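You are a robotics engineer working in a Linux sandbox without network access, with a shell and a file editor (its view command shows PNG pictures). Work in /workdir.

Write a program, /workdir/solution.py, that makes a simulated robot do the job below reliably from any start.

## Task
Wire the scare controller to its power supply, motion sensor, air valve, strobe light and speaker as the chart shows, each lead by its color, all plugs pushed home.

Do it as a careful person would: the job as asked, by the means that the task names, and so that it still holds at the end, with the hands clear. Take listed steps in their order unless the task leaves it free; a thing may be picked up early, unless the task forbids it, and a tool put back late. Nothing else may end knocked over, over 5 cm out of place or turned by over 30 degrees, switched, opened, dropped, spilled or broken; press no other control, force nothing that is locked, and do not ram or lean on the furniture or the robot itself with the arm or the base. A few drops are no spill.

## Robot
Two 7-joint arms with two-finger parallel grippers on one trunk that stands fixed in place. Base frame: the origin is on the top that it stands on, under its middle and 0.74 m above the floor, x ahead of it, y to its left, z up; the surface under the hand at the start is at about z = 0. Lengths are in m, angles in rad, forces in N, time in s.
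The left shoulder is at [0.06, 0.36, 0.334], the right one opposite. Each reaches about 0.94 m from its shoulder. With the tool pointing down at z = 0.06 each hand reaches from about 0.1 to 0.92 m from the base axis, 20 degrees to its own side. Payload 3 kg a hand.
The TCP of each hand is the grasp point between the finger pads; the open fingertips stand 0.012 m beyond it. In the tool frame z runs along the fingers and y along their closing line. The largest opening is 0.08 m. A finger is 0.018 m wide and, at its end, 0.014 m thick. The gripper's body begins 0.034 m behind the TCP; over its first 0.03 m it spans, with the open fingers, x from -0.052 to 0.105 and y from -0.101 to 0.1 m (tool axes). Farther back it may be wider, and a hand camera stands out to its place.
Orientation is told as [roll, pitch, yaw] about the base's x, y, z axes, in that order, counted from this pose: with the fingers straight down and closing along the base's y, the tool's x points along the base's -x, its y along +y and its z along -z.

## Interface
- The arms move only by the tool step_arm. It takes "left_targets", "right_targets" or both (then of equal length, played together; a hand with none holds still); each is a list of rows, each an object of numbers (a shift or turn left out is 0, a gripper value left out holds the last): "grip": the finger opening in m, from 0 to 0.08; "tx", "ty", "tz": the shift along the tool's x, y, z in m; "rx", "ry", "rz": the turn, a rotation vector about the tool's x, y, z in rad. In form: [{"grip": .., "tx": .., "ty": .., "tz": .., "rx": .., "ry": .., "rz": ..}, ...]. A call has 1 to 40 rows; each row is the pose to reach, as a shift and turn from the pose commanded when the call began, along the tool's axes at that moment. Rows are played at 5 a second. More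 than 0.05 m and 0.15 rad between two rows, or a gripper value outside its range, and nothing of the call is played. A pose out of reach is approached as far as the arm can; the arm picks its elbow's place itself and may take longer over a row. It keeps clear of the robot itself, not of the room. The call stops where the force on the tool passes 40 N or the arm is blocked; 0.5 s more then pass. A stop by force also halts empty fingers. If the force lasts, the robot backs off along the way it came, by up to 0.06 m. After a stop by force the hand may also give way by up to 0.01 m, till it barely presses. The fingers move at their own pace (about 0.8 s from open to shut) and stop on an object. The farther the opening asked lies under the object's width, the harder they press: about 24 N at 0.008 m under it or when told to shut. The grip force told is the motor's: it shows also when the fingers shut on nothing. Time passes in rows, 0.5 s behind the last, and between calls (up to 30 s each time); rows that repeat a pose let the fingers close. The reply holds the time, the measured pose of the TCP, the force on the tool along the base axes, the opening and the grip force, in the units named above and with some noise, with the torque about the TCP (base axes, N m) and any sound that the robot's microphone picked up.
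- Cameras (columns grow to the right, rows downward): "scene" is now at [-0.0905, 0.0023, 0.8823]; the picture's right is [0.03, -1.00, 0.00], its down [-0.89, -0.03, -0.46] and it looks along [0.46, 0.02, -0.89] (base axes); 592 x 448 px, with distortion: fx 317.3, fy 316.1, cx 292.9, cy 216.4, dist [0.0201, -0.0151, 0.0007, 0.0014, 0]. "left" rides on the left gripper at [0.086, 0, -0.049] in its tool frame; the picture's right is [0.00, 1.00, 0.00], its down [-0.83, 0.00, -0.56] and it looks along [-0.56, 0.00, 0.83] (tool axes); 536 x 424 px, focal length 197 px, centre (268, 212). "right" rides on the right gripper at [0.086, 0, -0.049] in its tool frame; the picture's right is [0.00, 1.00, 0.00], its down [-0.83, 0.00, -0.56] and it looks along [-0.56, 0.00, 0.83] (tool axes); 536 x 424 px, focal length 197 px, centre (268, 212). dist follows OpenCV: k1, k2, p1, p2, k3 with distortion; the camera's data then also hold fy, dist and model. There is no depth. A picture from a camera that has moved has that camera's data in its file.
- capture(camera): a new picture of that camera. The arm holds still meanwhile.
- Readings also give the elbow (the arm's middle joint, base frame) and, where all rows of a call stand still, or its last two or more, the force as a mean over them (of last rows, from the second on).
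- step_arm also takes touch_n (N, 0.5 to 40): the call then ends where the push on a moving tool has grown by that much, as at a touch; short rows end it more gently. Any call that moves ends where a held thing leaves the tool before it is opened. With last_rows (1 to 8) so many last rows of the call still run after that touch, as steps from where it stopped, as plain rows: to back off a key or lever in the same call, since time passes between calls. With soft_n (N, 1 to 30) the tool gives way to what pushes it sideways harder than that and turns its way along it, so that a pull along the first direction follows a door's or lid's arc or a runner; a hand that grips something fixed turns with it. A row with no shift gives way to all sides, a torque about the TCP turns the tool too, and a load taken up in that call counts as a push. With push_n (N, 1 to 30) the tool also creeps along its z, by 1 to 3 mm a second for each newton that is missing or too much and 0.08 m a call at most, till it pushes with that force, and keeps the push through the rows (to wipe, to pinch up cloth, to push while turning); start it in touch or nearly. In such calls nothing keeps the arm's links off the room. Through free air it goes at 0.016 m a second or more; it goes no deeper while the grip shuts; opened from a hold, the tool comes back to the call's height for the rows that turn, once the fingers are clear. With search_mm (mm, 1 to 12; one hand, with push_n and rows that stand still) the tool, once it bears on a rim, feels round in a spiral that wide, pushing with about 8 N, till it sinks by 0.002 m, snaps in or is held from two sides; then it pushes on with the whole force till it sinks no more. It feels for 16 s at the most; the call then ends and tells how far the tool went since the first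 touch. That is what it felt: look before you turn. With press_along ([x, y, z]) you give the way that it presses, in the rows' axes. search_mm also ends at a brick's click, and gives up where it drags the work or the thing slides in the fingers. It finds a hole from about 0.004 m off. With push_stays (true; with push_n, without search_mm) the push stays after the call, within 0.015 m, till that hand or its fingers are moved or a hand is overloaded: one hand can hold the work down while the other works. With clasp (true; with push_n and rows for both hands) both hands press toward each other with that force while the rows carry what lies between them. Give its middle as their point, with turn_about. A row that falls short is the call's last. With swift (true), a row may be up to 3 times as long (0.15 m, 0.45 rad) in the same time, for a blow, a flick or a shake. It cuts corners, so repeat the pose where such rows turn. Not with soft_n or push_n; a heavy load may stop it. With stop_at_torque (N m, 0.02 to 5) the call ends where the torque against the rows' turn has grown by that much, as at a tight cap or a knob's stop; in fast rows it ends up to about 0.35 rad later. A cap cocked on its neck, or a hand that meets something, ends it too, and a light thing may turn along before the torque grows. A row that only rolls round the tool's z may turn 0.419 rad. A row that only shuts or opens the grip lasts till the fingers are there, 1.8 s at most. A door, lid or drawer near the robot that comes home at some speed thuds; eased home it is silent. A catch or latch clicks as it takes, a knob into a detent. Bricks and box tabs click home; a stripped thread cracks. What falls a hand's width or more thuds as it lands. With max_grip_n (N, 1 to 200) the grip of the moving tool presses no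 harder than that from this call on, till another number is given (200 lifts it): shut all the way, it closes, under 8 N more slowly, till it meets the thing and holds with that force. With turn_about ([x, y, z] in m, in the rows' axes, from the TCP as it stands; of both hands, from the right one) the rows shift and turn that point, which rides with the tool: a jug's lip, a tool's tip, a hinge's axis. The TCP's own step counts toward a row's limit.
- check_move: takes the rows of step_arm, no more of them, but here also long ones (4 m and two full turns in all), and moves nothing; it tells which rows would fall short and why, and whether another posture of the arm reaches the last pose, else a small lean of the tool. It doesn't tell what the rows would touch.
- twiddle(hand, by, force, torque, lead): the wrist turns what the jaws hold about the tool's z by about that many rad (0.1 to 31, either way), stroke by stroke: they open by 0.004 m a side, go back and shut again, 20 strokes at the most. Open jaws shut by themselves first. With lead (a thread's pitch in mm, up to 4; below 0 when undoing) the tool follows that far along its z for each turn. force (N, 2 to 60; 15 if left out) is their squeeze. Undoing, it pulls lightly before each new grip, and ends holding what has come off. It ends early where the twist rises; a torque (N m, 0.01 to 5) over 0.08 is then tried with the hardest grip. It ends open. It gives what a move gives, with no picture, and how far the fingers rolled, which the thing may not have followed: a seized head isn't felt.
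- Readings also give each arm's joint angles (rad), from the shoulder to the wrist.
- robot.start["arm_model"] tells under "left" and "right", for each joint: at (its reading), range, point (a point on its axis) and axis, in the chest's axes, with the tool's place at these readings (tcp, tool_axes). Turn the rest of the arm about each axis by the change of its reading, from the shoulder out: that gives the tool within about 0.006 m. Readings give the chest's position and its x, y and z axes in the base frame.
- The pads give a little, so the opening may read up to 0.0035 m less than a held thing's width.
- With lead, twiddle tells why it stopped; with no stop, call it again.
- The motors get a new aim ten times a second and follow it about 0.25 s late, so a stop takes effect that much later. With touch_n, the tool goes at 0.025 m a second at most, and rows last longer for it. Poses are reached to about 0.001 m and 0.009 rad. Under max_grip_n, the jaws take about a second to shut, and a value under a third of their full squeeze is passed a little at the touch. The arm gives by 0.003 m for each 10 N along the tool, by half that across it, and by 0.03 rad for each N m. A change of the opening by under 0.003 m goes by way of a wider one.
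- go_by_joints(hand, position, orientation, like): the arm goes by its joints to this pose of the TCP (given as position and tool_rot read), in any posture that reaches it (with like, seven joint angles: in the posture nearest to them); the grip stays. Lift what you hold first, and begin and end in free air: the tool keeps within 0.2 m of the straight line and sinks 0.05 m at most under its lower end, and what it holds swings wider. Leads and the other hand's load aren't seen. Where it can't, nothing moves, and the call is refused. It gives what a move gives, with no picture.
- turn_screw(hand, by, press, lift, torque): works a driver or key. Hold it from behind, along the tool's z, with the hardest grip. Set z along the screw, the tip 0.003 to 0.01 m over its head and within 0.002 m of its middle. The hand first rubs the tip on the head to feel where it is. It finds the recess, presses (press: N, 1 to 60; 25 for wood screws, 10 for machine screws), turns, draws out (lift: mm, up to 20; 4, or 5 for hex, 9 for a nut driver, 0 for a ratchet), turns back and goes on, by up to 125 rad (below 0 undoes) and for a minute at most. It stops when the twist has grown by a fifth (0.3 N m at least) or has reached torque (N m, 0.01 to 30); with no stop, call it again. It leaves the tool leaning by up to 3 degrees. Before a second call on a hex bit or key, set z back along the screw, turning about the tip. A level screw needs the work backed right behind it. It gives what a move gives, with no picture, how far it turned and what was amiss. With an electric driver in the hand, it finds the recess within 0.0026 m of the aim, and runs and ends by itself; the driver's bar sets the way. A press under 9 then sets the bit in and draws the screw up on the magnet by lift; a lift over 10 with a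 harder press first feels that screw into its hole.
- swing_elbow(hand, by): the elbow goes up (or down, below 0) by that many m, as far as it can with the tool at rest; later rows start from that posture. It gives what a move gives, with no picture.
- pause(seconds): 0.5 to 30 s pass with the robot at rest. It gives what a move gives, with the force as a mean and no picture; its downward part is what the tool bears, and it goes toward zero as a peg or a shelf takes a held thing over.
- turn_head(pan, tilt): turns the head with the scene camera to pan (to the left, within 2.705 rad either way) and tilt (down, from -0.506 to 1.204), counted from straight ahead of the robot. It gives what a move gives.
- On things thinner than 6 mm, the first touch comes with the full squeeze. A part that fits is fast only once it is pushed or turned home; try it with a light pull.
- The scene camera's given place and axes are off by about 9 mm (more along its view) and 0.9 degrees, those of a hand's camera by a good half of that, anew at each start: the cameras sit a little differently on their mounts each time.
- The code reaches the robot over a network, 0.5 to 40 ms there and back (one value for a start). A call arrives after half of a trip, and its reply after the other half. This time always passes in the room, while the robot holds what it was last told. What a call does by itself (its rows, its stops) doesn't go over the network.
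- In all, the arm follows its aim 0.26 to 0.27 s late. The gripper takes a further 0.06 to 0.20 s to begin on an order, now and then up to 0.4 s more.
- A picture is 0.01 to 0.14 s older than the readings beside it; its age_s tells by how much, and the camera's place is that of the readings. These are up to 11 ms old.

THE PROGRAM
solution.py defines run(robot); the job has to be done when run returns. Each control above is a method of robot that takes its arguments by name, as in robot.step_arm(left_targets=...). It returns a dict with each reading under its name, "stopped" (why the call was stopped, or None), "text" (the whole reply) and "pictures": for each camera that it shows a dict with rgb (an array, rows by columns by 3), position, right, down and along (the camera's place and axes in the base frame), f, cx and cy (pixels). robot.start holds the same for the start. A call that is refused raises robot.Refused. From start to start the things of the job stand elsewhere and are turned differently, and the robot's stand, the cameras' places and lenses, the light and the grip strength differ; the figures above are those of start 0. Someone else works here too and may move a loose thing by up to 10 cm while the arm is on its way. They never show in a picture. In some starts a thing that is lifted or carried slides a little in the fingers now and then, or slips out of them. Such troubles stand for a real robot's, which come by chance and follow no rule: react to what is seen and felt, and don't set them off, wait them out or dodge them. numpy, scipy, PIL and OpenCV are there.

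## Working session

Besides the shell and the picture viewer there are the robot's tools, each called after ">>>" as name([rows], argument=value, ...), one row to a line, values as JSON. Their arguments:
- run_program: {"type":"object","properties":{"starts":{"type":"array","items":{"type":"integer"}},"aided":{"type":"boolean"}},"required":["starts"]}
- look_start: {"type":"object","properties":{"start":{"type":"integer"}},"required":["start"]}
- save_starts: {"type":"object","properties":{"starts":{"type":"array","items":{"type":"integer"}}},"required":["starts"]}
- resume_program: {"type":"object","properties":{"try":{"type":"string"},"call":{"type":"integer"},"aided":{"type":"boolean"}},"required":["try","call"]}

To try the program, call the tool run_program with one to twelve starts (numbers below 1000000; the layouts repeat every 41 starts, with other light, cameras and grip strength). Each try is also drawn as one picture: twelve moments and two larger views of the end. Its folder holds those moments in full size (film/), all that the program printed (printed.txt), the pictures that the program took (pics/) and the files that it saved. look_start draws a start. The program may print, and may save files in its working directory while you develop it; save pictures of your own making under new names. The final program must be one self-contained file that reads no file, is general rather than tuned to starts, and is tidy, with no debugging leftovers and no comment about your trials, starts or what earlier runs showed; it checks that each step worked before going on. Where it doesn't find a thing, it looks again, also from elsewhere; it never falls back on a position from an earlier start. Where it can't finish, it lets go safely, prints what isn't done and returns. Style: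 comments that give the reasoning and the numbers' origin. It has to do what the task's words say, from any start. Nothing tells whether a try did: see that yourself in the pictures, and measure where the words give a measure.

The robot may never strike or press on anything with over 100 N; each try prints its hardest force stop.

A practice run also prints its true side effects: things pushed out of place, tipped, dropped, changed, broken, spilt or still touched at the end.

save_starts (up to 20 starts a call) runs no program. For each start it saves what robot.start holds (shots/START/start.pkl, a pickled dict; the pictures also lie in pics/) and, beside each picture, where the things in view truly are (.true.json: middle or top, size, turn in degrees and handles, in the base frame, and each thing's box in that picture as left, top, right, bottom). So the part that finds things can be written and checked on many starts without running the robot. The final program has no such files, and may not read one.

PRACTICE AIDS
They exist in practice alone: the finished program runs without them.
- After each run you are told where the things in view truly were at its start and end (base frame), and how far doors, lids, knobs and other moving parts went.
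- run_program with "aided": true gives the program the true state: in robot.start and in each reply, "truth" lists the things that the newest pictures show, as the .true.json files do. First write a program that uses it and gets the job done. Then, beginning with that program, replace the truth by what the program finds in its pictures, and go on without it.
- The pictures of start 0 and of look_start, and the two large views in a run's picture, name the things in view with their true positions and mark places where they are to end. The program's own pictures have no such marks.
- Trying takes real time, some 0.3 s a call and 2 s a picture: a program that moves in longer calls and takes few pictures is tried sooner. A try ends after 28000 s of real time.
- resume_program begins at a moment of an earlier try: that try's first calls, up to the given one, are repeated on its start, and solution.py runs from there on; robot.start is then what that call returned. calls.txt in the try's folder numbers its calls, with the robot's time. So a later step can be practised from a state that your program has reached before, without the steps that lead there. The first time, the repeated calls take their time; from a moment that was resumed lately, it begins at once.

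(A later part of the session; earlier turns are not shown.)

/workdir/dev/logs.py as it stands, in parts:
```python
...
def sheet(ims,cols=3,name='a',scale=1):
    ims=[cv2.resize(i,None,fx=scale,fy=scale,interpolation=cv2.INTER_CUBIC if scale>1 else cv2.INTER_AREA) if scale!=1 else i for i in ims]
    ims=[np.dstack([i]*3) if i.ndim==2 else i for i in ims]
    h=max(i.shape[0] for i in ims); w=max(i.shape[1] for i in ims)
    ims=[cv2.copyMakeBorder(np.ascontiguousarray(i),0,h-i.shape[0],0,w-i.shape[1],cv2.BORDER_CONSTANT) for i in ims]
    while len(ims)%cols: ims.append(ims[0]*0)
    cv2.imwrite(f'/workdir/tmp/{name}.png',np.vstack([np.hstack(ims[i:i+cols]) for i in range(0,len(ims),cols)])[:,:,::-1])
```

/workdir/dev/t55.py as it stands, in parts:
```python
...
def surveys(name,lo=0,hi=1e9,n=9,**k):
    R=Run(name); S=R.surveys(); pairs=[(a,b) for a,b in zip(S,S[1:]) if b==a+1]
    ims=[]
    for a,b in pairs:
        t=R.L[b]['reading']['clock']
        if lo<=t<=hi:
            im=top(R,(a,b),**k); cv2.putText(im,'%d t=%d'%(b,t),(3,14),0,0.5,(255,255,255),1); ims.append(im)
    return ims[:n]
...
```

>>> run_program(starts=[59,74,57,92,72,73,34,63,70,87,98,100], aided=true)

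```text
start 59: the program ran to its end; ended at 994 s after 577 calls; force stops 0; side effects: none; picture: runs/027_start59/film.png
truly, at the start (base frame, m): yellow lead middle [0.334, -0.078, 0.003]; yellow plug middle [0.301, 0.16, 0.007], turned -173.0 degrees; yellow plug middle [0.365, -0.315, 0.007], turned 8.0 degrees; black lead middle [0.158, -0.139, 0.003]; black plug middle [0.118, 0.096, 0.007], turned 10.0 degrees; green lead middle [0.277, 0.016, 0.003]; green plug middle [0.267, 0.29, 0.007], turned 2.0 degrees; green plug middle [0.285, -0.259, 0.007], turned -178.0 degrees; blue lead middle [0.406, -0.251, 0.003]; blue plug middle [0.398, -0.013, 0.007], turned -178.0 degrees; blue plug middle [0.414, -0.489, 0.007], turned 2.0 degrees; red lead middle [0.281, -0.182, 0.003]; red plug middle [0.24, 0.052, 0.007], turned 10.0 degrees; red plug middle [0.321, -0.416, 0.007], turned 10.0 degrees; wiring chart middle [0.68, -0.059, 0.133], turned -89.0 degrees
truly, at the end (base frame, m): yellow lead middle [0.34, 0.02, 0.019]; yellow plug middle [0.438, 0.115, 0.042], turned 88.0 degrees; yellow plug middle [0.438, 0.033, 0.042], turned -90.0 degrees; black lead middle [0.321, 0.101, 0.019]; black plug middle [0.436, 0.215, 0.042], turned -91.0 degrees; black plug middle [0.436, -0.011, 0.042], turned -131.0 degrees; green lead middle [0.333, -0.231, 0.024]; green plug middle [0.438, -0.055, 0.042], turned 87.0 degrees; green plug middle [0.438, -0.425, 0.042], turned 90.0 degrees; blue lead middle [0.343, -0.171, 0.017]; blue plug middle [0.436, -0.099, 0.042], turned -92.0 degrees; blue plug middle [0.436, -0.318, 0.042], turned -100.0 degrees; red lead middle [0.319, -0.194, 0.02]; red plug middle [0.436, -0.143, 0.042],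 turned -97.0 degrees; red plug middle [0.436, -0.225, 0.042], turned -108.0 degrees
blue 5 along r move; blue 8 cable l move; yellow 2 along l move; blue 8 along l move; blue 8 across l in; blue 5 along r move; blue 5 across r in; yellow 1 across r in; yellow 2 across l in; red 7 across l in; red 6 across r in; green 4 across r in; green 9 across l in; black 0 along r move; cannot rise; black 0 across r in; black 3 across l in; swing 0.06; !! All ten plugs sit where the chart shows 
calls 577 checks 16 real s 1087 clock 994.2 elbow -0.4203

start 74: the program ran to its end; ended at 1061 s after 592 calls; force stops 0; side effects: none; picture: runs/027_start74/film.png
truly, at the start (base frame, m): yellow lead middle [0.366, 0.02, 0.003]; yellow plug middle [0.368, 0.26, 0.007], turned 179.0 degrees; yellow plug middle [0.364, -0.22, 0.007], turned 0.0 degrees; black lead middle [0.314, -0.306, 0.003]; black plug middle [0.326, -0.069, 0.007], turned -3.0 degrees; black plug middle [0.3, -0.544, 0.007], turned 177.0 degrees; green lead middle [0.321, -0.078, 0.003]; green plug middle [0.281, 0.194, 0.007], turned 8.0 degrees; green plug middle [0.359, -0.35, 0.007], turned -172.0 degrees; blue lead middle [0.398, -0.236, 0.003]; blue plug middle [0.377, 0.001, 0.007], turned -179.0 degrees; blue plug middle [0.423, -0.472, 0.007], turned 7.0 degrees; red lead middle [0.264, -0.07, 0.003]; red plug middle [0.234, 0.166, 0.007], turned 7.0 degrees; red plug middle [0.292, -0.306, 0.007], turned 7.0 degrees; wiring chart middle [0.678, -0.087, 0.133], turned -93.0 degrees
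truly, at the end (base frame, m): yellow lead middle [0.366, 0.012, 0.023]; yellow plug middle [0.438, 0.115, 0.042], turned 41.0 degrees; yellow plug middle [0.438, 0.033, 0.042], turned -91.0 degrees; black lead middle [0.365, 0.043, 0.029]; black plug middle [0.436, 0.214, 0.042], turned -86.0 degrees; black plug middle [0.436, -0.011, 0.042], turned 61.0 degrees; green lead middle [0.368, -0.199, 0.03]; green plug middle [0.438, -0.055, 0.042], turned -90.0 degrees; green plug middle [0.438, -0.424, 0.042], turned -92.0 degrees; blue lead middle [0.338, -0.176, 0.015]; blue plug middle [0.436, -0.099, 0.042], turned 38.0 degrees; blue plug middle [0.436, -0.318, 0.042], turned -143.0 degrees; red lead middle [0.312, -0.175, 0.019]; red plug middle [0.436, -0.143, 0.042], turned 61.0 degrees; red plug middle [0.436, -0.225, 0.042], turned -98.0 degrees
blue 5 along r move; green 9 along l move; blue 8 cable l move; blue 8 across l in; blue 5 across r in; yellow 1 askew r move; yellow 1 across r in; yellow 2 along l move; yellow 2 across l in; no top view; black 3 cable l move; black 3 across l in; black 0 cable l move; high hold; black 0 across l move; black 0 across r in; red 7 across l in; red 6 across r in; green 4 across r in; green 9 across l in; swing 0.06; !! All ten plugs sit where the chart shows 
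calls 592 checks 18 real s 1229 clock 1060.7 elbow -0.4221

start 57: the program ran to its end; ended at 949 s after 539 calls; force stops 0; side effects: none; picture: runs/027_start57/film.png
truly, at the start (base frame, m): yellow lead middle [0.37, -0.059, 0.003]; yellow plug middle [0.331, 0.177, 0.007], turned -170.0 degrees; yellow plug middle [0.422, -0.292, 0.007], turned 10.0 degrees; black lead middle [0.298, -0.273, 0.003]; black plug middle [0.26, -0.039, 0.007], turned -165.0 degrees; black plug middle [0.318, -0.509, 0.007], turned -176.0 degrees; green lead middle [0.289, -0.005, 0.003]; green plug middle [0.241, 0.265, 0.007], turned 10.0 degrees; green plug middle [0.334, -0.277, 0.007], turned -171.0 degrees; blue lead middle [0.372, -0.169, 0.004]; blue plug middle [0.372, 0.067, 0.007], turned 3.0 degrees; blue plug middle [0.376, -0.406, 0.007], turned -180.0 degrees; red lead middle [0.244, -0.138, 0.003]; red plug middle [0.232, 0.099, 0.007], turned 3.0 degrees; red plug middle [0.254, -0.376, 0.007], turned 3.0 degrees; wiring chart middle [0.673, -0.093, 0.133], turned -88.0 degrees
truly, at the end (base frame, m): yellow lead middle [0.323, 0.033, 0.019]; yellow plug middle [0.438, 0.115, 0.042], turned -77.0 degrees; yellow plug middle [0.438, 0.033, 0.042], turned -92.0 degrees; black lead middle [0.321, 0.102, 0.019]; black plug middle [0.436, 0.215, 0.042], turned -79.0 degrees; black plug middle [0.436, -0.011, 0.042], turned 99.0 degrees; green lead middle [0.341, -0.221, 0.018]; green plug middle [0.438, -0.055, 0.042], turned 84.0 degrees; green plug middle [0.438, -0.425, 0.042], turned 90.0 degrees; blue lead middle [0.329, -0.193, 0.017]; blue plug middle [0.436, -0.099, 0.042], turned 134.0 degrees; blue plug middle [0.436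, -0.318, 0.042], turned 91.0 degrees; red lead middle [0.311, -0.191, 0.022]; red plug middle [0.436, -0.143, 0.042], turned -93.0 degrees; red plug middle [0.436, -0.225, 0.042], turned -87.0 degrees
blue 5 along r move; yellow 1 across r in; yellow 2 askew l move; yellow 2 across l in; blue 8 along l move; blue 5 across r in; blue 8 across l in; green 4 across r in; green 9 across l in; black 0 along l move; black 0 across r in; black 3 across l in; red 7 along l move; red 7 across l in; red 6 across r in; swing 0.07; !! All ten plugs sit where the chart shows 
calls 539 checks 15 real s 1025 clock 948.9 elbow -0.4287

start 92: the program ran to its end; ended at 2284 s after 1580 calls; force stops 8, the hardest at 67 N; side effects: none; picture: runs/027_start92/film.png
truly, at the start (base frame, m): yellow lead middle [0.355, 0.191, 0.003]; yellow plug middle [0.346, 0.431, 0.007], turned -178.0 degrees; yellow plug middle [0.364, -0.049, 0.007], turned 2.0 degrees; black lead middle [0.251, 0.08, 0.003]; black plug middle [0.299, 0.309, 0.007], turned -21.0 degrees; black plug middle [0.221, -0.151, 0.007], turned -173.0 degrees; green lead middle [0.305, 0.148, 0.003]; green plug middle [0.265, 0.42, 0.007], turned 8.0 degrees; green plug middle [0.342, -0.125, 0.007], turned -172.0 degrees; blue lead middle [0.393, -0.039, 0.003]; blue plug middle [0.401, 0.199, 0.007], turned 178.0 degrees; blue plug middle [0.384, -0.276, 0.007], turned -2.0 degrees; red lead middle [0.269, -0.018, 0.004]; red plug middle [0.232, 0.217, 0.007], turned 6.0 degrees; red plug middle [0.299, -0.253, 0.007], turned -172.0 degrees; wiring chart middle [0.676, 0.039, 0.133], turned -91.0 degrees
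truly, at the end (base frame, m): yellow lead middle [0.37, 0.154, 0.024]; yellow plug middle [0.438, 0.265, 0.042], turned 57.0 degrees; yellow plug middle [0.438, 0.183, 0.042], turned 88.0 degrees; black lead middle [0.334, 0.224, 0.015]; black plug middle [0.436, 0.365, 0.042], turned -90.0 degrees; black plug middle [0.42, 0.036, 0.007], turned -134.0 degrees; green lead middle [0.353, -0.061, 0.027]; green plug middle [0.43, 0.095, 0.04], turned -9.0 degrees; green plug middle [0.437, -0.275, 0.042], turned -92.0 degrees; blue lead middle [0.367, -0.015, 0.038]; blue plug middle [0.469, 0.062, 0.086], turned 109.0 degrees; blue plug middle [0.436, -0.168, 0.042], turned -91.0 degrees; red lead middle [0.31, -0.033, 0.026]; red plug middle [0.436, 0.007, 0.042], turned -127.0 degrees; red plug middle [0.436, -0.075, 0.042], turned 112.0 degrees
Not done: the black plug for socket 1 from the left has not been pressed home.
Not done: the yellow plug for socket 2 from the left has not been pressed home.
Not done: the yellow plug for socket 3 from the left has not been pressed home.
Not done: the black plug for socket 4 from the left is not plugged in.
Not done: the green plug for socket 5 from the left has not been pressed home.
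Not done: the blue plug for socket 6 from the left is not plugged in.
Not done: the red plug for socket 7 from the left has not been pressed home.
Not done: the red plug for socket 8 from the left has not been pressed home.
Not done: the blue plug for socket 9 from the left has not been pressed home.
Not done: the green plug for socket 10 from the left has not been pressed home.
 !! black lead: a finger landed on something; black 3 askew r move; !! black lead: a finger landed on something; black 3 askew r move; !! black lead: a finger landed on something; black 3 askew r move; !! black lead: a finger landed on something; black 3 askew r move; !! black lead: a finger landed on something; black 3 askew r move; !! black lead: a finger landed on something; no step; black 3 askew r move; !! black lead: a finger landed on something; black 3 askew r move; !! black lead: a finger landed on something; black 3 askew r move; !! black lead: a finger landed on something; black 3 askew r move; !! black lead: a finger landed on something; black 3 askew r move; !! black lead: a finger landed on something; black 3 askew r move; !! black lead: a finger landed on something; black 3 askew r move; !! black lead: a finger landed on something; black 3 askew r move; !! black lead: a finger landed on something; black 3 askew r move; !! black lead: it snagged on something; doubt [5]; absent 5; no step; no step; no step; blue 5 cable l move; !! blue lead: the cable is not where it was
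calls 1580 checks 72 real s 2442 clock 2283.8 elbow -0.3858

start 72: the program ran to its end; ended at 1186 s after 677 calls; force stops 0; side effects: none; picture: runs/027_start72/film.png
truly, at the start (base frame, m): yellow lead middle [0.418, 0.097, 0.003]; yellow plug middle [0.412, 0.337, 0.007], turned 1.0 degrees; yellow plug middle [0.423, -0.143, 0.007], turned 2.0 degrees; black lead middle [0.206, -0.168, 0.003]; black plug middle [0.187, 0.069, 0.007], turned 5.0 degrees; black plug middle [0.224, -0.405, 0.007], turned -176.0 degrees; green lead middle [0.281, -0.001, 0.003]; green plug middle [0.274, 0.273, 0.007], turned 1.0 degrees; green plug middle [0.286, -0.276, 0.007], turned -179.0 degrees; blue lead middle [0.39, -0.16, 0.004]; blue plug middle [0.379, 0.073, 0.007], turned -166.0 degrees; blue plug middle [0.411, -0.392, 0.007], turned -160.0 degrees; red lead middle [0.366, -0.006, 0.003]; red plug middle [0.316, 0.225, 0.007], turned 12.0 degrees; red plug middle [0.42, -0.235, 0.007], turned 5.0 degrees; wiring chart middle [0.67, -0.075, 0.133], turned -92.0 degrees
truly, at the end (base frame, m): yellow lead middle [0.312, 0.124, 0.018]; yellow plug middle [0.438, 0.165, 0.042], turned 88.0 degrees; yellow plug middle [0.438, 0.083, 0.042], turned 92.0 degrees; black lead middle [0.321, 0.152, 0.021]; black plug middle [0.436, 0.265, 0.042], turned -52.0 degrees; black plug middle [0.436, 0.039, 0.042], turned 134.0 degrees; green lead middle [0.335, -0.181, 0.021]; green plug middle [0.438, -0.005, 0.042], turned 65.0 degrees; green plug middle [0.438, -0.375, 0.042], turned 91.0 degrees; blue lead middle [0.323, -0.166, 0.017]; blue plug middle [0.436, -0.049, 0.042], turned 90.0 degrees; blue plug middle [0.436, -0.268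, 0.042], turned 91.0 degrees; red lead middle [0.312, -0.121, 0.018]; red plug middle [0.436, -0.093, 0.042], turned -75.0 degrees; red plug middle [0.436, -0.175, 0.042], turned -131.0 degrees
yellow 2 along l move; yellow 1 cable r move; high hold; blue 5 along r move; yellow 1 across r in; yellow 2 across r in; red 7 along l move; red 7 across l in; red 6 across r in; blue 8 cable l move; stepping over; !! blue lead: it snagged on something; blue 8 cable l move; stepping over; !! blue lead: it snagged on something; blue 5 across r in; blue 8 askew l move; blue 8 across l in; green 4 across r in; green 9 cable l move; stepping over; !! green lead: it snagged on something; green 9 cable l move; green 9 cable r move; green 9 across l in; black 0 across r in; black 3 across l in; !! All ten plugs sit where the chart shows 
calls 677 checks 20 real s 1370 clock 1186.2 elbow -0.375

start 73: the program ran to its end; ended at 928 s after 541 calls; force stops 0; side effects: none; picture: runs/027_start73/film.png
truly, at the start (base frame, m): yellow lead middle [0.373, 0.07, 0.003]; yellow plug middle [0.37, 0.308, 0.007], turned 177.0 degrees; yellow plug middle [0.427, -0.16, 0.007], turned -157.0 degrees; black lead middle [0.239, 0.015, 0.004]; black plug middle [0.314, 0.237, 0.007], turned -13.0 degrees; black plug middle [0.212, -0.212, 0.007], turned -168.0 degrees; green lead middle [0.268, -0.049, 0.003]; green plug middle [0.256, 0.223, 0.007], turned -9.0 degrees; green plug middle [0.27, -0.323, 0.007], turned -178.0 degrees; blue lead middle [0.415, -0.002, 0.003]; blue plug middle [0.425, 0.236, 0.007], turned 177.0 degrees; blue plug middle [0.405, -0.239, 0.007], turned -2.0 degrees; red lead middle [0.335, -0.114, 0.003]; red plug middle [0.311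, 0.122, 0.007], turned 6.0 degrees; red plug middle [0.358, -0.351, 0.007], turned 6.0 degrees; wiring chart middle [0.675, -0.009, 0.133], turned -87.0 degrees
truly, at the end (base frame, m): yellow lead middle [0.363, 0.102, 0.021]; yellow plug middle [0.438, 0.215, 0.042], turned 62.0 degrees; yellow plug middle [0.438, 0.133, 0.042], turned 101.0 degrees; black lead middle [0.321, 0.2, 0.019]; black plug middle [0.436, 0.315, 0.042], turned -89.0 degrees; black plug middle [0.436, 0.089, 0.042], turned -96.0 degrees; green lead middle [0.331, -0.129, 0.017]; green plug middle [0.438, 0.045, 0.042], turned -60.0 degrees; green plug middle [0.438, -0.325, 0.042], turned 159.0 degrees; blue lead middle [0.332, -0.091, 0.015]; blue plug middle [0.436, 0.001, 0.042], turned -89.0 degrees; blue plug middle [0.436, -0.218, 0.042], turned -16.0 degrees; red lead middle [0.331, -0.062, 0.018]; red plug middle [0.436, -0.043, 0.042], turned -62.0 degrees; red plug middle [0.436, -0.125, 0.042], turned 116.0 degrees
yellow 1 along r move; blue 5 along r move; yellow 1 across r in; yellow 2 askew l move; red 6 along l move; yellow 2 across l in; blue 8 along l move; blue 8 across l in; blue 5 across r in; red 6 across r in; red 7 along l move; red 7 across l in; black 0 across r in; black 3 across l in; green 9 across l in; green 4 across r in; !! All ten plugs sit where the chart shows 
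calls 541 checks 16 real s 986 clock 927.7 elbow -0.3817

start 34: the program ran to its end; ended at 1140 s after 653 calls; force stops 0; side effects: none; picture: runs/027_start34/film.png
truly, at the start (base frame, m): yellow lead middle [0.355, 0.043, 0.003]; yellow plug middle [0.365, 0.282, 0.007], turned 177.0 degrees; yellow plug middle [0.343, -0.197, 0.007], turned -2.0 degrees; black lead middle [0.168, -0.024, 0.003]; black plug middle [0.148, 0.212, 0.007], turned 5.0 degrees; black plug middle [0.186, -0.262, 0.007], turned -176.0 degrees; green lead middle [0.242, -0.034, 0.003]; green plug middle [0.242, 0.241, 0.007], turned 0.0 degrees; green plug middle [0.239, -0.309, 0.007], turned 180.0 degrees; blue lead middle [0.386, -0.113, 0.003]; blue plug middle [0.419, 0.122, 0.007], turned 170.0 degrees; blue plug middle [0.354, -0.349, 0.007], turned -7.0 degrees; red lead middle [0.407, -0.189, 0.003]; red plug middle [0.385, 0.04, 0.007], turned -154.0 degrees; red plug middle [0.38, -0.423, 0.007], turned 177.0 degrees; wiring chart middle [0.666, -0.056, 0.133], turned -91.0 degrees
truly, at the end (base frame, m): yellow lead middle [0.34, 0.126, 0.019]; yellow plug middle [0.438, 0.215, 0.042], turned 89.0 degrees; yellow plug middle [0.438, 0.133, 0.042], turned -93.0 degrees; black lead middle [0.322, 0.195, 0.02]; black plug middle [0.436, 0.315, 0.042], turned -107.0 degrees; black plug middle [0.436, 0.089, 0.042], turned -93.0 degrees; green lead middle [0.331, -0.139, 0.018]; green plug middle [0.438, 0.045, 0.042], turned -99.0 degrees; green plug middle [0.438, -0.325, 0.042], turned 75.0 degrees; blue lead middle [0.35, -0.071, 0.017]; blue plug middle [0.436, 0.001, 0.042], turned -90.0 degrees; blue plug middle [0.436, -0.218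, 0.041], turned -170.0 degrees; red lead middle [0.347, -0.137, 0.019]; red plug middle [0.436, -0.043, 0.042], turned 91.0 degrees; red plug middle [0.436, -0.125, 0.042], turned -83.0 degrees
blue 8 along l move; blue 5 along r move; yellow 2 along l move; blue 8 across l in; blue 5 across r in; red 7 across l in; red 6 along l move; red 6 across r in; yellow 1 askew r move; yellow 1 across r in; yellow 2 across l in; missed [18.  0. -0.]; missed [15.  2. -3.]; green 4 across r in; green 9 along l move; green 9 across l in; black 0 across r in; !! black lead: the arm can't make that move; black 3 along l move; black 3 across l in; no top view; black 0 cable r move; no top view; black 0 cable r move; black 0 across r in; !! All ten plugs sit where the chart shows 
calls 653 checks 20 real s 1171 clock 1140.4 elbow -0.3693

start 63: the program ran to its end; ended at 1452 s after 864 calls; force stops 14, the hardest at 66 N; side effects: green lead is still touched; green lead b does not stay where it was left; picture: runs/027_start63/film.png
truly, at the start (base frame, m): yellow lead middle [0.398, 0.022, 0.004]; yellow plug middle [0.422, 0.261, 0.007], turned -5.0 degrees; yellow plug middle [0.352, -0.212, 0.007], turned -63.0 degrees; black lead middle [0.328, -0.211, 0.003]; black plug middle [0.368, 0.023, 0.007], turned -8.0 degrees; black plug middle [0.284, -0.445, 0.007], turned 169.0 degrees; green lead middle [0.245, 0.116, 0.003]; green plug middle [0.229, 0.39, 0.007], turned 3.0 degrees; green plug middle [0.262, -0.158, 0.007], turned -176.0 degrees; blue lead middle [0.382, -0.087, 0.003]; blue plug middle [0.381, 0.15, 0.007], turned 178.0 degrees; blue plug middle [0.385, -0.322, 0.007], turned -8.0 degrees; red lead middle [0.255, -0.037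, 0.004]; red plug middle [0.168, 0.177, 0.007], turned 38.0 degrees; red plug middle [0.285, -0.271, 0.007], turned -175.0 degrees; short spider leg middle [0.443, 0.457, 0.055], turned 0.0 degrees
truly, at the end (base frame, m): yellow lead middle [0.348, 0.113, 0.015]; yellow plug middle [0.438, 0.215, 0.042], turned -12.0 degrees; yellow plug middle [0.438, 0.133, 0.042], turned -89.0 degrees; black lead middle [0.352, 0.154, 0.02]; black plug middle [0.436, 0.315, 0.042], turned 91.0 degrees; black plug middle [0.434, 0.088, 0.041], turned 111.0 degrees; green lead middle [0.461, 0.234, 0.416]; green plug middle [0.493, 0.285, 0.423], turned -159.0 degrees; green plug middle [0.421, 0.149, 0.193], turned -73.0 degrees; blue lead middle [0.357, 0.073, 0.019]; blue plug middle [0.434, 0.002, 0.041], turned -90.0 degrees; blue plug middle [0.375, 0.031, 0.009], turned 66.0 degrees; red lead middle [0.309, -0.077, 0.021]; red plug middle [0.436, -0.043, 0.042], turned -71.0 degrees; red plug middle [0.434, -0.124, 0.042], turned -44.0 degrees
Not done: the black plug for socket 1 from the left has not been pressed home.
Not done: the yellow plug for socket 2 from the left has not been pressed home.
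Not done: the yellow plug for socket 3 from the left has not been pressed home.
Not done: the black plug for socket 4 from the left has not been pressed home.
Not done: the green plug for socket 5 from the left has not been pressed home.
Not done: the blue plug for socket 6 from the left has not been pressed home.
Not done: the red plug for socket 7 from the left has not been pressed home.
Not done: the red plug for socket 8 from the left has not been pressed home.
Not done: the blue plug for socket 9 from the left is not plugged in.
Not done: the green plug for socket 10 from the left has not been pressed home.
ss r in; green 9 cable l move; stepping over; !! green lead: it snagged on something; green 4 cable r move; green 4 across r in; green 9 cable l move; green 9 across l in; blue 8 across l in; !! blue lead: a finger landed on something; blue 8 askew l move; !! blue lead: it snagged on something; blue 8 across l in; !! blue lead: the plug is not where it was; no step; blue 8 across l in; !! blue lead: a finger landed on something; blue 8 across l in; !! blue lead: a finger landed on something; doubt [0]; blue 8 across l in; !! blue lead: a finger landed on something; blue 8 askew l move; !! blue lead: a finger landed on something; blue 8 across l in; !! blue lead: a finger landed on something; blue 8 askew l move; !! blue lead: it snagged on something; cannot rise; !! Looking again: stopped (left hand): the ; cannot rise; !! Looking again: stopped (left hand): the ; !! Looking again: stopped (left hand): the ; !! Looking again: stopped (left hand): the ; !! Looking again: stopped (left hand): the ; !! Looking again: stopped (left hand): the ; !! Looking again: stopped (left hand): the 
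calls 864 checks 36 real s 1683 clock 1452.2 elbow -0.3656

start 70: the program ran to its end; ended at 1212 s after 650 calls; force stops 1, the hardest at 40 N; side effects: none; picture: runs/027_start70/film.png
truly, at the start (base frame, m): yellow lead middle [0.41, 0.023, 0.003]; yellow plug middle [0.406, 0.263, 0.007], turned 179.0 degrees; yellow plug middle [0.391, -0.215, 0.007], turned -40.0 degrees; black lead middle [0.341, -0.054, 0.008]; black plug middle [0.315, 0.183, 0.007], turned 3.0 degrees; black plug middle [0.356, -0.291, 0.007], turned -178.0 degrees; green lead middle [0.345, 0.031, 0.003]; green plug middle [0.349, 0.305, 0.007], turned 1.0 degrees; green plug middle [0.327, -0.243, 0.007], turned 177.0 degrees; blue lead middle [0.401, -0.118, 0.003]; blue plug middle [0.383, 0.119, 0.007], turned -177.0 degrees; blue plug middle [0.42, -0.355, 0.007], turned -176.0 degrees; red lead middle [0.298, -0.179, 0.003]; red plug middle [0.293, 0.059, 0.007], turned 1.0 degrees; red plug middle [0.301, -0.417, 0.007], turned 1.0 degrees; short spider leg middle [0.443, 0.407, 0.055], turned 0.0 degrees
truly, at the end (base frame, m): yellow lead middle [0.366, 0.062, 0.024]; yellow plug middle [0.438, 0.165, 0.042], turned 165.0 degrees; yellow plug middle [0.438, 0.083, 0.042], turned -90.0 degrees; black lead middle [0.382, 0.099, 0.017]; black plug middle [0.436, 0.265, 0.042], turned -90.0 degrees; black plug middle [0.436, 0.039, 0.042], turned -90.0 degrees; green lead middle [0.336, -0.2, 0.014]; green plug middle [0.438, -0.005, 0.042], turned 42.0 degrees; green plug middle [0.438, -0.375, 0.042], turned 99.0 degrees; blue lead middle [0.384, -0.105, 0.029]; blue plug middle [0.436, -0.049, 0.042], turned -90.0 degrees; blue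 plug middle [0.436, -0.268, 0.042], turned -90.0 degrees; red lead middle [0.311, -0.142, 0.021]; red plug middle [0.436, -0.093, 0.042], turned 64.0 degrees; red plug middle [0.436, -0.175, 0.042], turned -154.0 degrees
blue 8 along l move; yellow 2 along l move; black 3 along l move; blue 8 across l in; blue 5 along l move; blue 5 across r in; yellow 1 along r move; yellow 1 across r in; yellow 2 across l in; missed [-9. -1. -2.]; !! yellow lead: the plug has tipped too far; yellow 2 across l in; !! yellow lead: the plug has tipped too far; yellow 2 reversed l move; yellow 2 across l in; missed [ 2. -0. -0.]; !! yellow lead: the plug has tipped too far; yellow 2 across l in; missed [ 5. -1. -2.]; green 9 across l in; green 4 along l move; !! green lead: the fingers shut to 0.0000 m; green 4 cable l move; green 4 across r in; black 0 across r in; black 3 across l in; red 7 across l in; red 6 across l in; !! All ten plugs sit where the chart shows 
calls 650 checks 21 real s 1538 clock 1211.9 elbow -0.4044

start 87: the program ran to its end; ended at 1086 s after 636 calls; force stops 3, the hardest at 59 N; side effects: none; picture: runs/027_start87/film.png
truly, at the start (base frame, m): yellow lead middle [0.431, 0.147, 0.003]; yellow plug middle [0.431, 0.387, 0.007], turned 0.0 degrees; yellow plug middle [0.431, -0.093, 0.007], turned 179.0 degrees; black lead middle [0.196, -0.094, 0.003]; black plug middle [0.154, 0.14, 0.007], turned 10.0 degrees; black plug middle [0.236, -0.328, 0.007], turned -170.0 degrees; green lead middle [0.304, 0.052, 0.003]; green plug middle [0.33, 0.326, 0.007], turned -6.0 degrees; green plug middle [0.275, -0.221, 0.007], turned 174.0 degrees; blue lead middle [0.378, -0.15, 0.003]; blue plug middle [0.396, 0.087, 0.007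], turned 175.0 degrees; blue plug middle [0.353, -0.386, 0.007], turned -9.0 degrees; red lead middle [0.415, -0.001, 0.003]; red plug middle [0.409, 0.237, 0.007], turned 0.0 degrees; red plug middle [0.419, -0.238, 0.007], turned 0.0 degrees; wiring chart middle [0.685, 0.033, 0.133], turned -91.0 degrees
truly, at the end (base frame, m): yellow lead middle [0.325, 0.125, 0.024]; yellow plug middle [0.438, 0.215, 0.042], turned -69.0 degrees; yellow plug middle [0.438, 0.133, 0.042], turned -91.0 degrees; black lead middle [0.321, 0.2, 0.021]; black plug middle [0.436, 0.315, 0.042], turned -62.0 degrees; black plug middle [0.436, 0.089, 0.042], turned -105.0 degrees; green lead middle [0.329, -0.141, 0.021]; green plug middle [0.438, 0.045, 0.042], turned -48.0 degrees; green plug middle [0.438, -0.325, 0.042], turned -127.0 degrees; blue lead middle [0.322, -0.104, 0.017]; blue plug middle [0.436, 0.001, 0.042], turned -81.0 degrees; blue plug middle [0.436, -0.218, 0.042], turned 108.0 degrees; red lead middle [0.312, -0.091, 0.018]; red plug middle [0.436, -0.043, 0.042], turned 78.0 degrees; red plug middle [0.436, -0.125, 0.042], turned -111.0 degrees
yellow 2 along l move; yellow 1 along r move; red 6 along r move; yellow 1 across r in; yellow 2 across l in; red 7 along l move; red 7 across l in; red 6 cable r move; stepping over; !! red lead: it snagged on something; red 6 cable r move; cannot rise; red 6 cable l move; red 6 across r in; blue 5 along r move; blue 8 along l move; blue 8 across l in; blue 5 across r in; green 9 across l in; green 4 cable l move; green 4 across r in; black 0 across r in; black 3 across l in; !! All ten plugs sit where the chart shows 
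calls 636 checks 20 real s 1229 clock 1086.4 elbow -0.3646

start 98: the program ran to its end; ended at 931 s after 545 calls; force stops 0; side effects: none; picture: runs/027_start98/film.png
truly, at the start (base frame, m): yellow lead middle [0.37, -0.059, 0.003]; yellow plug middle [0.331, 0.177, 0.007], turned -170.0 degrees; yellow plug middle [0.422, -0.292, 0.007], turned 10.0 degrees; black lead middle [0.298, -0.273, 0.003]; black plug middle [0.26, -0.039, 0.007], turned -165.0 degrees; black plug middle [0.318, -0.509, 0.007], turned -176.0 degrees; green lead middle [0.289, -0.005, 0.003]; green plug middle [0.241, 0.265, 0.007], turned 10.0 degrees; green plug middle [0.334, -0.277, 0.007], turned -171.0 degrees; blue lead middle [0.372, -0.169, 0.004]; blue plug middle [0.372, 0.067, 0.007], turned 3.0 degrees; blue plug middle [0.376, -0.406, 0.007], turned -180.0 degrees; red lead middle [0.244, -0.138, 0.003]; red plug middle [0.232, 0.099, 0.007], turned 3.0 degrees; red plug middle [0.254, -0.376, 0.007], turned 3.0 degrees; wiring chart middle [0.673, -0.093, 0.133], turned -88.0 degrees
truly, at the end (base frame, m): yellow lead middle [0.349, 0.02, 0.022]; yellow plug middle [0.438, 0.115, 0.042], turned 86.0 degrees; yellow plug middle [0.438, 0.033, 0.042], turned -92.0 degrees; black lead middle [0.322, 0.1, 0.019]; black plug middle [0.436, 0.215, 0.042], turned -97.0 degrees; black plug middle [0.436, -0.011, 0.042], turned -2.0 degrees; green lead middle [0.332, -0.241, 0.015]; green plug middle [0.438, -0.055, 0.042], turned 76.0 degrees; green plug middle [0.438, -0.425, 0.042], turned 93.0 degrees; blue lead middle [0.322, -0.197, 0.018]; blue plug middle [0.436, -0.099, 0.042], turned -74.0 degrees; blue plug middle [0.436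, -0.318, 0.042], turned -124.0 degrees; red lead middle [0.311, -0.192, 0.02]; red plug middle [0.436, -0.143, 0.042], turned -54.0 degrees; red plug middle [0.436, -0.225, 0.042], turned -97.0 degrees
blue 5 along r move; yellow 1 across r in; yellow 2 askew l move; yellow 2 across l in; blue 8 along l move; blue 8 across l in; blue 5 across r in; green 9 across l in; green 4 across r in; black 0 across r in; black 3 cable r move; black 3 across r in; red 7 along l move; red 7 across l in; red 6 across r in; swing 0.06; !! All ten plugs sit where the chart shows 
calls 545 checks 15 real s 958 clock 931.1 elbow -0.4196

start 100: the program ran to its end; ended at 1012 s after 588 calls; force stops 0; side effects: none; picture: runs/027_start100/film.png
truly, at the start (base frame, m): yellow lead middle [0.334, -0.078, 0.003]; yellow plug middle [0.301, 0.16, 0.007], turned -173.0 degrees; yellow plug middle [0.365, -0.315, 0.007], turned 8.0 degrees; black lead middle [0.158, -0.139, 0.003]; black plug middle [0.118, 0.096, 0.007], turned 10.0 degrees; green lead middle [0.277, 0.016, 0.003]; green plug middle [0.267, 0.29, 0.007], turned 2.0 degrees; green plug middle [0.285, -0.259, 0.007], turned -178.0 degrees; blue lead middle [0.406, -0.251, 0.003]; blue plug middle [0.398, -0.013, 0.007], turned -178.0 degrees; blue plug middle [0.414, -0.489, 0.007], turned 2.0 degrees; red lead middle [0.281, -0.182, 0.003]; red plug middle [0.24, 0.052, 0.007], turned 10.0 degrees; red plug middle [0.321, -0.416, 0.007], turned 10.0 degrees; wiring chart middle [0.68, -0.059, 0.133], turned -89.0 degrees
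truly, at the end (base frame, m): yellow lead middle [0.351, 0.012, 0.022]; yellow plug middle [0.438, 0.115, 0.042], turned -57.0 degrees; yellow plug middle [0.438, 0.033, 0.042], turned -100.0 degrees; black lead middle [0.321, 0.101, 0.019]; black plug middle [0.436, 0.215, 0.042], turned -82.0 degrees; black plug middle [0.436, -0.011, 0.042], turned -141.0 degrees; green lead middle [0.339, -0.219, 0.019]; green plug middle [0.438, -0.055, 0.042], turned -86.0 degrees; green plug middle [0.438, -0.425, 0.042], turned 89.0 degrees; blue lead middle [0.328, -0.194, 0.019]; blue plug middle [0.436, -0.099, 0.042], turned -50.0 degrees; blue plug middle [0.436, -0.318, 0.042], turned -128.0 degrees; red lead middle [0.336, -0.165, 0.022]; red plug middle [0.436, -0.143, 0.041], turned 70.0 degrees; red plug middle [0.436, -0.225, 0.042], turned -121.0 degrees
blue 5 along r move; blue 8 cable l move; yellow 2 along l move; blue 8 across l in; blue 5 along r move; blue 5 across r in; red 7 across l in; red 6 across r in; yellow 1 across r in; yellow 2 across l in; green 4 across r in; green 9 across l in; !! green lead: a finger landed on something; green 9 askew l move; green 9 across l in; black 0 along r move; cannot rise; black 0 across r in; black 3 across l in; swing 0.07; !! All ten plugs sit where the chart shows 
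calls 588 checks 17 real s 1091 clock 1012.1 elbow -0.4263
```

```bash
cd /workdir/runs; grep -E "^(==|>>)" 027_start92/log.txt | cut -c1-150 | head -75; cat ../dev/t55.py
```

```text
== step 50.6 blue 8 along l move 1.47
>> Once more for the blue lead: stopped in row 7 (left hand): the held thing left the tool; the commanded pose is now the measured one
== step 77.9 blue 5 along r move 1.99
== step 118.1 green 9 across l move 0.56
== step 150.6 blue 5 across r in 0.76
== step 219.9 blue 8 across l in 0.7
== step 273.2 yellow 1 cable r move 2.88
== step 319.0 yellow 1 across r in 0.57
== step 372.9 yellow 2 along r move 1.67
== step 419.0 yellow 2 across l in 0.5
== step 474.5 green 9 across l in 1.13
== step 532.4 green 4 across r in 0.76
== step 585.0 red 7 across l in 0.42
== step 640.2 red 6 across r in 0.57
== step 691.9 black 0 across r in 0.11
== step 745.5 black 3 across l in 4.23
>> Once more for the black lead: a finger landed on something
== step 786.9 black 3 cable r move 4.9
== step 822.6 black 3 across r in 4.54
>> Once more for the black lead: it snagged on something
== step 860.1 black 3 across r in 5.78
>> Once more for the black lead: it snagged on something
== step 898.0 black 3 along r move 6.79
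>> Once more for the black lead: it snagged on something
== step 932.6 black 3 along r move 8.0
>> Once more for the black lead: the fingers shut to 0.0023 m
== step 963.8 black 3 across r in 6.46
>> Once more for the black lead: a finger landed on something
== step 993.4 black 3 across r in 8.01
>> Once more for the black lead: a finger landed on something
== step 1017.2 black 3 askew r move 8.69
>> Once more for the black lead: it snagged on something
== cannot rise
>> Looking again: stopped (right hand): the force on the tool passed its limit at 67 N (the readings are from after the stop); the commanded pose is n
== cannot rise
>> Looking again: stopped (right hand): the force on the tool passed its limit at 58 N (the readings are from after the stop); the commanded pose is n
== doubt [4]
== absent 4
== step 1079.8 green 4 across r in 0.06
== step 1127.7 black 3 askew r move 9.8
>> Once more for the black lead: a finger landed on something
== step 1150.3 black 3 askew r move 11.17
>> Once more for the black lead: a finger landed on something
== step 1172.1 black 3 askew r move 12.69
>> Once more for the black lead: a finger landed on something
== step 1195.0 black 3 askew r move 14.09
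>> Once more for the black lead: a finger landed on something
== step 1217.4 black 3 askew r move 15.55
>> Once more for the black lead: a finger landed on something
== step 1239.4 black 3 askew r move 17.12
>> Once more for the black lead: a finger landed on something
== step 1262.4 black 3 askew r move 18.58
>> Once more for the black lead: a finger landed on something
== step 1285.1 black 3 askew r move 20.37
>> Once more for the black lead: a finger landed on something
== step 1306.2 black 3 askew r move 21.53
>> Once more for the black lead: a finger landed on something
== step 1328.5 black 3 askew r move 23.27
>> Once more for the black lead: a finger landed on something
== step 1349.0 black 3 askew r move 24.8
>> Once more for the black lead: a finger landed on something
== step 1369.5 black 3 askew r move 26.01
>> Once more for the black lead: a finger landed on something
== step 1390.9 black 3 askew r move 27.51
>> Once more for the black lead: a finger landed on something
== step 1412.3 black 3 askew r move 29.01
>> Once more for the black lead: a finger landed on something
== step 1432.9 black 3 askew r move 30.49
>> Once more for the black lead: a finger landed on something
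== step 1454.8 black 3 askew r move 32.0
>> Once more for the black lead: a finger landed on something
== step 1476.1 black 3 askew r move 33.53
>> Once more for the black lead: a finger landed on something
== step 1497.5 black 3 askew r move 35.02
>> Once more for the black lead: a finger landed on something
from lib import *
def top(R,idx,xr=(0.05,0.47),yr=(-0.58,0.48),res=0.0022):
    xs=np.arange(xr[1],xr[0],-res); ys=np.arange(yr[1],yr[0],-res); P=patch_of(xs,ys,0.004)
    acc=np.zeros(P.shape[:2]+(3,)); W=np.zeros(P.shape[:2])
    for i in idx:
        v=R.view(i); w=v.sample(1.0-v.blind.astype(np.float32),P)*(v.project(P)[...,1]<380)/(0.2+v.slant(P))**8
        acc+=v.sample(v.rgb.astype(np.float32),P)*w[...,None]; W+=w
    im=np.uint8(np.clip(acc/(W[...,None]+1e-9),0,255))
    return im
def surveys(name,lo=0,hi=1e9,n=9,**k):
    R=Run(name); S=R.surveys(); pairs=[(a,b) for a,b in zip(S,S[1:]) if b==a+1]
    ims=[]
    for a,b in pairs:
        t=R.L[b]['reading']['clock']
        if lo<=t<=hi:
            im=top(R,(a,b),**k); cv2.putText(im,'%d t=%d'%(b,t),(3,14),0,0.5,(255,255,255),1); ims.append(im)
    return ims[:n]
if __name__=='__main__':
    a=sys.argv; sheet(surveys(a[1],float(a[2]),float(a[3]),int(a[4]) if len(a)>4 else 9),3)
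```

```bash
cd /workdir/runs; grep -E "^(==|>>)" 027_start63/log.txt | cut -c1-170 | head -75
```

```text
== step 47.8 yellow 1 along r move 1.63
== step 80.7 blue 5 along r move 0.68
== step 114.2 yellow 1 across r in 0.14
== step 164.8 yellow 2 along l move 2.58
== step 199.7 blue 5 across r move 0.29
== step 245.3 yellow 2 across l in 0.64
>> Once more for the yellow lead: it snagged on something
== step 279.9 yellow 2 reversed l move 1.97
== step 323.1 yellow 2 across l in 0.3
== no top view
== step 376.4 black 3 across l in 0.87
== step 438.0 black 0 along l move 1.65
== step 475.4 black 0 across r in 0.57
== step 533.3 blue 8 reversed r move 2.34
== step 574.1 blue 5 across r in 0.67
== step 636.2 blue 8 across l in 1.24
>> Once more for the blue lead: the fingers shut to 0.0169 m
== step 664.8 blue 8 along l move 2.66
>> Once more for the blue lead: it snagged on something
== step 699.0 blue 8 askew l move 8.22
>> Once more for the blue lead: it snagged on something
== step 734.2 blue 8 along l move 8.52
>> Once more for the blue lead: it snagged on something
== step 769.0 blue 8 across l in 7.14
>> Once more for the blue lead: a finger landed on something
== step 789.3 blue 8 across l in 8.65
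>> Once more for the blue lead: a finger landed on something
== step 809.9 blue 8 askew l move 9.95
>> Once more for the blue lead: it snagged on something
== step 842.1 red 7 across l in 0.16
== step 894.8 red 6 across r in 0.61
== step 958.4 green 9 cable l move 2.61
== stepping over
>> Once more for the green lead: it snagged on something
== step 1015.1 green 4 cable r move 3.21
== step 1055.2 green 4 across r in 2.43
== step 1120.1 green 9 cable l move 2.85
== step 1152.6 green 9 across l in 0.04
== step 1196.8 blue 8 across l in 8.77
>> Once more for the blue lead: a finger landed on something
== step 1217.5 blue 8 askew l move 11.36
>> Once more for the blue lead: it snagged on something
== step 1248.9 blue 8 across l in 9.5
>> Once more for the blue lead: the plug is not where it was
== no step
== step 1275.2 blue 8 across l in 10.06
>> Once more for the blue lead: a finger landed on something
== step 1295.1 blue 8 across l in 10.2
>> Once more for the blue lead: a finger landed on something
== doubt [0]
== step 1343.6 blue 8 across l in 11.71
>> Once more for the blue lead: a finger landed on something
== step 1362.8 blue 8 askew l move 12.14
>> Once more for the blue lead: a finger landed on something
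== step 1381.1 blue 8 across l in 13.2
>> Once more for the blue lead: a finger landed on something
== step 1400.7 blue 8 askew l move 13.72
>> Once more for the blue lead: it snagged on something
== cannot rise
>> Looking again: stopped (left hand): the force on the tool passed its limit at 66 N (the readings are from after the stop); the commanded pose is now the measured one
== cannot rise
>> Looking again: stopped (left hand): the force on the tool passed its limit at 63 N (the readings are from after the stop); the commanded pose is now the measured one
>> Looking again: stopped (left hand): the force on the tool passed its limit at 63 N (the readings are from after the stop); the commanded pose is now the measured one
>> Looking again: stopped (left hand): the force on the tool passed its limit at 47 N (the readings are from after the stop); the commanded pose is now the measured one
>> Looking again: stopped (left hand): the force on the tool passed its limit at 58 N (the readings are from after the stop); the commanded pose is now the measured one
>> Looking again: stopped (left hand): the force on the tool passed its limit at 61 N (the readings are from after the stop); the commanded pose is now the measured one
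>> Looking again: stopped (left hand): the force on the tool passed its limit at 51 N (the readings are from after the stop); the commanded pose is now the measured one
>> Not done: the black plug for socket 1 from the left has not been pressed home.
>> Not done: the yellow plug for socket 2 from the left has not been pressed home.
>> Not done: the yellow plug for socket 3 from the left has not been pressed home.
>> Not done: the black plug for socket 4 from the left has not been pressed home.
>> Not done: the green plug for socket 5 from the left has not been pressed home.
>> Not done: the blue plug for socket 6 from the left has not been pressed home.
>> Not done: the red plug for socket 7 from the left has not been pressed home.
>> Not done: the red plug for socket 8 from the left has not been pressed home.
```

```bash
cd /workdir/dev; python3 - <<'E'
from t55 import *
ims=surveys('027_start92',0,870,30)
sel=[ims[i] for i in (0,2,3,5,6,8,9,10,13,14,15,16) if i<len(ims)]
sheet(sel,3)
E
```

```text
(no output)
```

View /workdir/tmp/a.png

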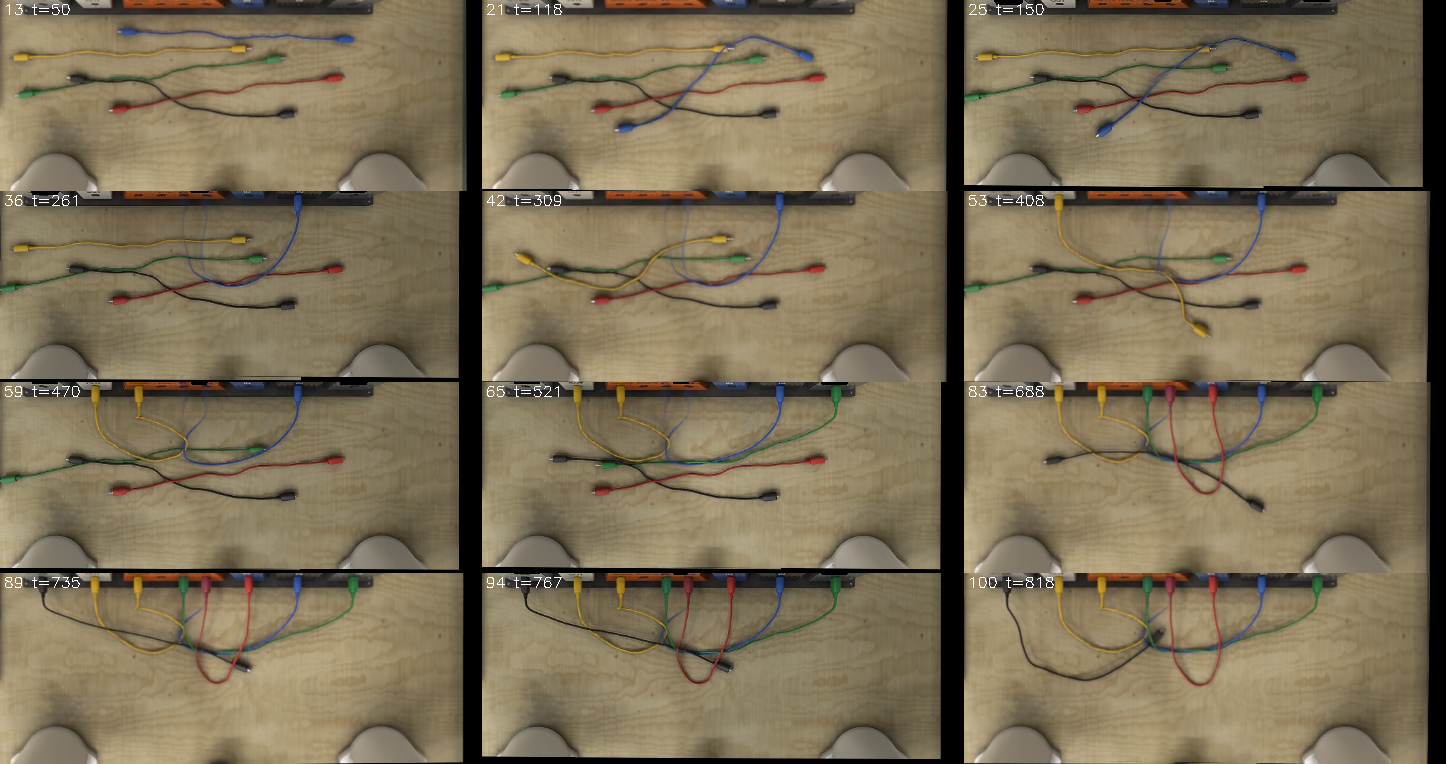

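```bash
cd /workdir/dev; python3 - <<'E'
from t55 import *
ims=surveys('027_start63',0,740,30)
sel=[ims[i] for i in (0,2,3,4,5,8,10,11,12,13,14,15) if i<len(ims)]
sheet(sel,3)
E
grep -E "^(option|room|==)" ../runs/027_start63/log.txt | awk '/== step 475/,/== step 699/' | cut -c1-220
```

```text
== step 475.4 black 0 across r in 0.57
option blue 5 [0.2898 0.2648 0.007 ] 71 m0.87 c0.00 pinned None False (2.67, 'across', 'right', None)
option blue 8 [0.2943 0.2051 0.007 ] -130 m0.72 c0.00 pinned None False (2.34, 'reversed', 'right', array([0.2891, 0.0629, 0.0184, 0.8659, 0.26  , 0.    ]))
option blue 5 [0.2895 0.2647 0.0071] 71 m0.84 c0.00 pinned None False (2.53, 'across', 'right', None)
option blue 8 [0.2959 0.2052 0.0071] -129 m0.82 c0.00 pinned None False (2.34, 'reversed', 'right', array([0.2892, 0.0629, 0.0185, 0.883 , 0.26  , 0.    ]))
== step 533.3 blue 8 reversed r move 2.34
option blue 5 [0.2822 0.2632 0.007 ] 75 m0.87 c0.00 pinned None False (1.05, 'across', 'right', None)
option blue 8 [0.2907 0.0724 0.0069] -102 m0.85 c0.00 pinned None False (1.21, 'across', 'left', None)
option blue 5 [0.2823 0.2636 0.0071] 76 m0.80 c0.00 pinned None False (0.67, 'across', 'right', None)
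option blue 8 [0.2907 0.0724 0.0069] -102 m0.85 c0.00 pinned None False (1.21, 'across', 'left', None)
== step 574.1 blue 5 across r in 0.67
option blue 8 [0.3508 0.0581 0.007 ] -64 m0.78 c0.00 pinned None False (1.82, 'across', 'left', None)
option blue 8 [0.351  0.0593 0.0072] -70 m0.74 c0.00 pinned None False (1.24, 'across', 'left', None)
== step 636.2 blue 8 across l in 1.24
option blue 8 [0.3526 0.0609 0.007 ] -60 m0.77 c0.00 pinned -0.018999999999999996 True (6.75, 'along', 'left', array([0.2149, 0.0045, 0.0219, 0.5161, 0.09  , 0.    ]))
option blue 8 [0.3535 0.0605 0.0072] -64 m0.73 c0.00 pinned None False (2.66, 'along', 'left', array([ 0.3199, -0.0704,  0.0221,  0.4459,  0.09  ,  0.    ]))
== step 664.8 blue 8 along l move 2.66
option blue 8 [0.3564 0.059  0.007 ] -55 m0.78 c0.00 pinned 0.04 True (8.52, 'along', 'left', array([ 0.335 , -0.0855,  0.022 ,  0.6062,  0.09  ,  0.    ]))
option blue 8 [0.3571 0.0585 0.0072] -58 m0.75 c0.00 pinned 0.04 False (8.22, 'askew', 'left', array([ 0.3223, -0.0867,  0.0159, -1.0077,  0.09  ,  0.    ]))
== step 699.0 blue 8 askew l move 8.22
```

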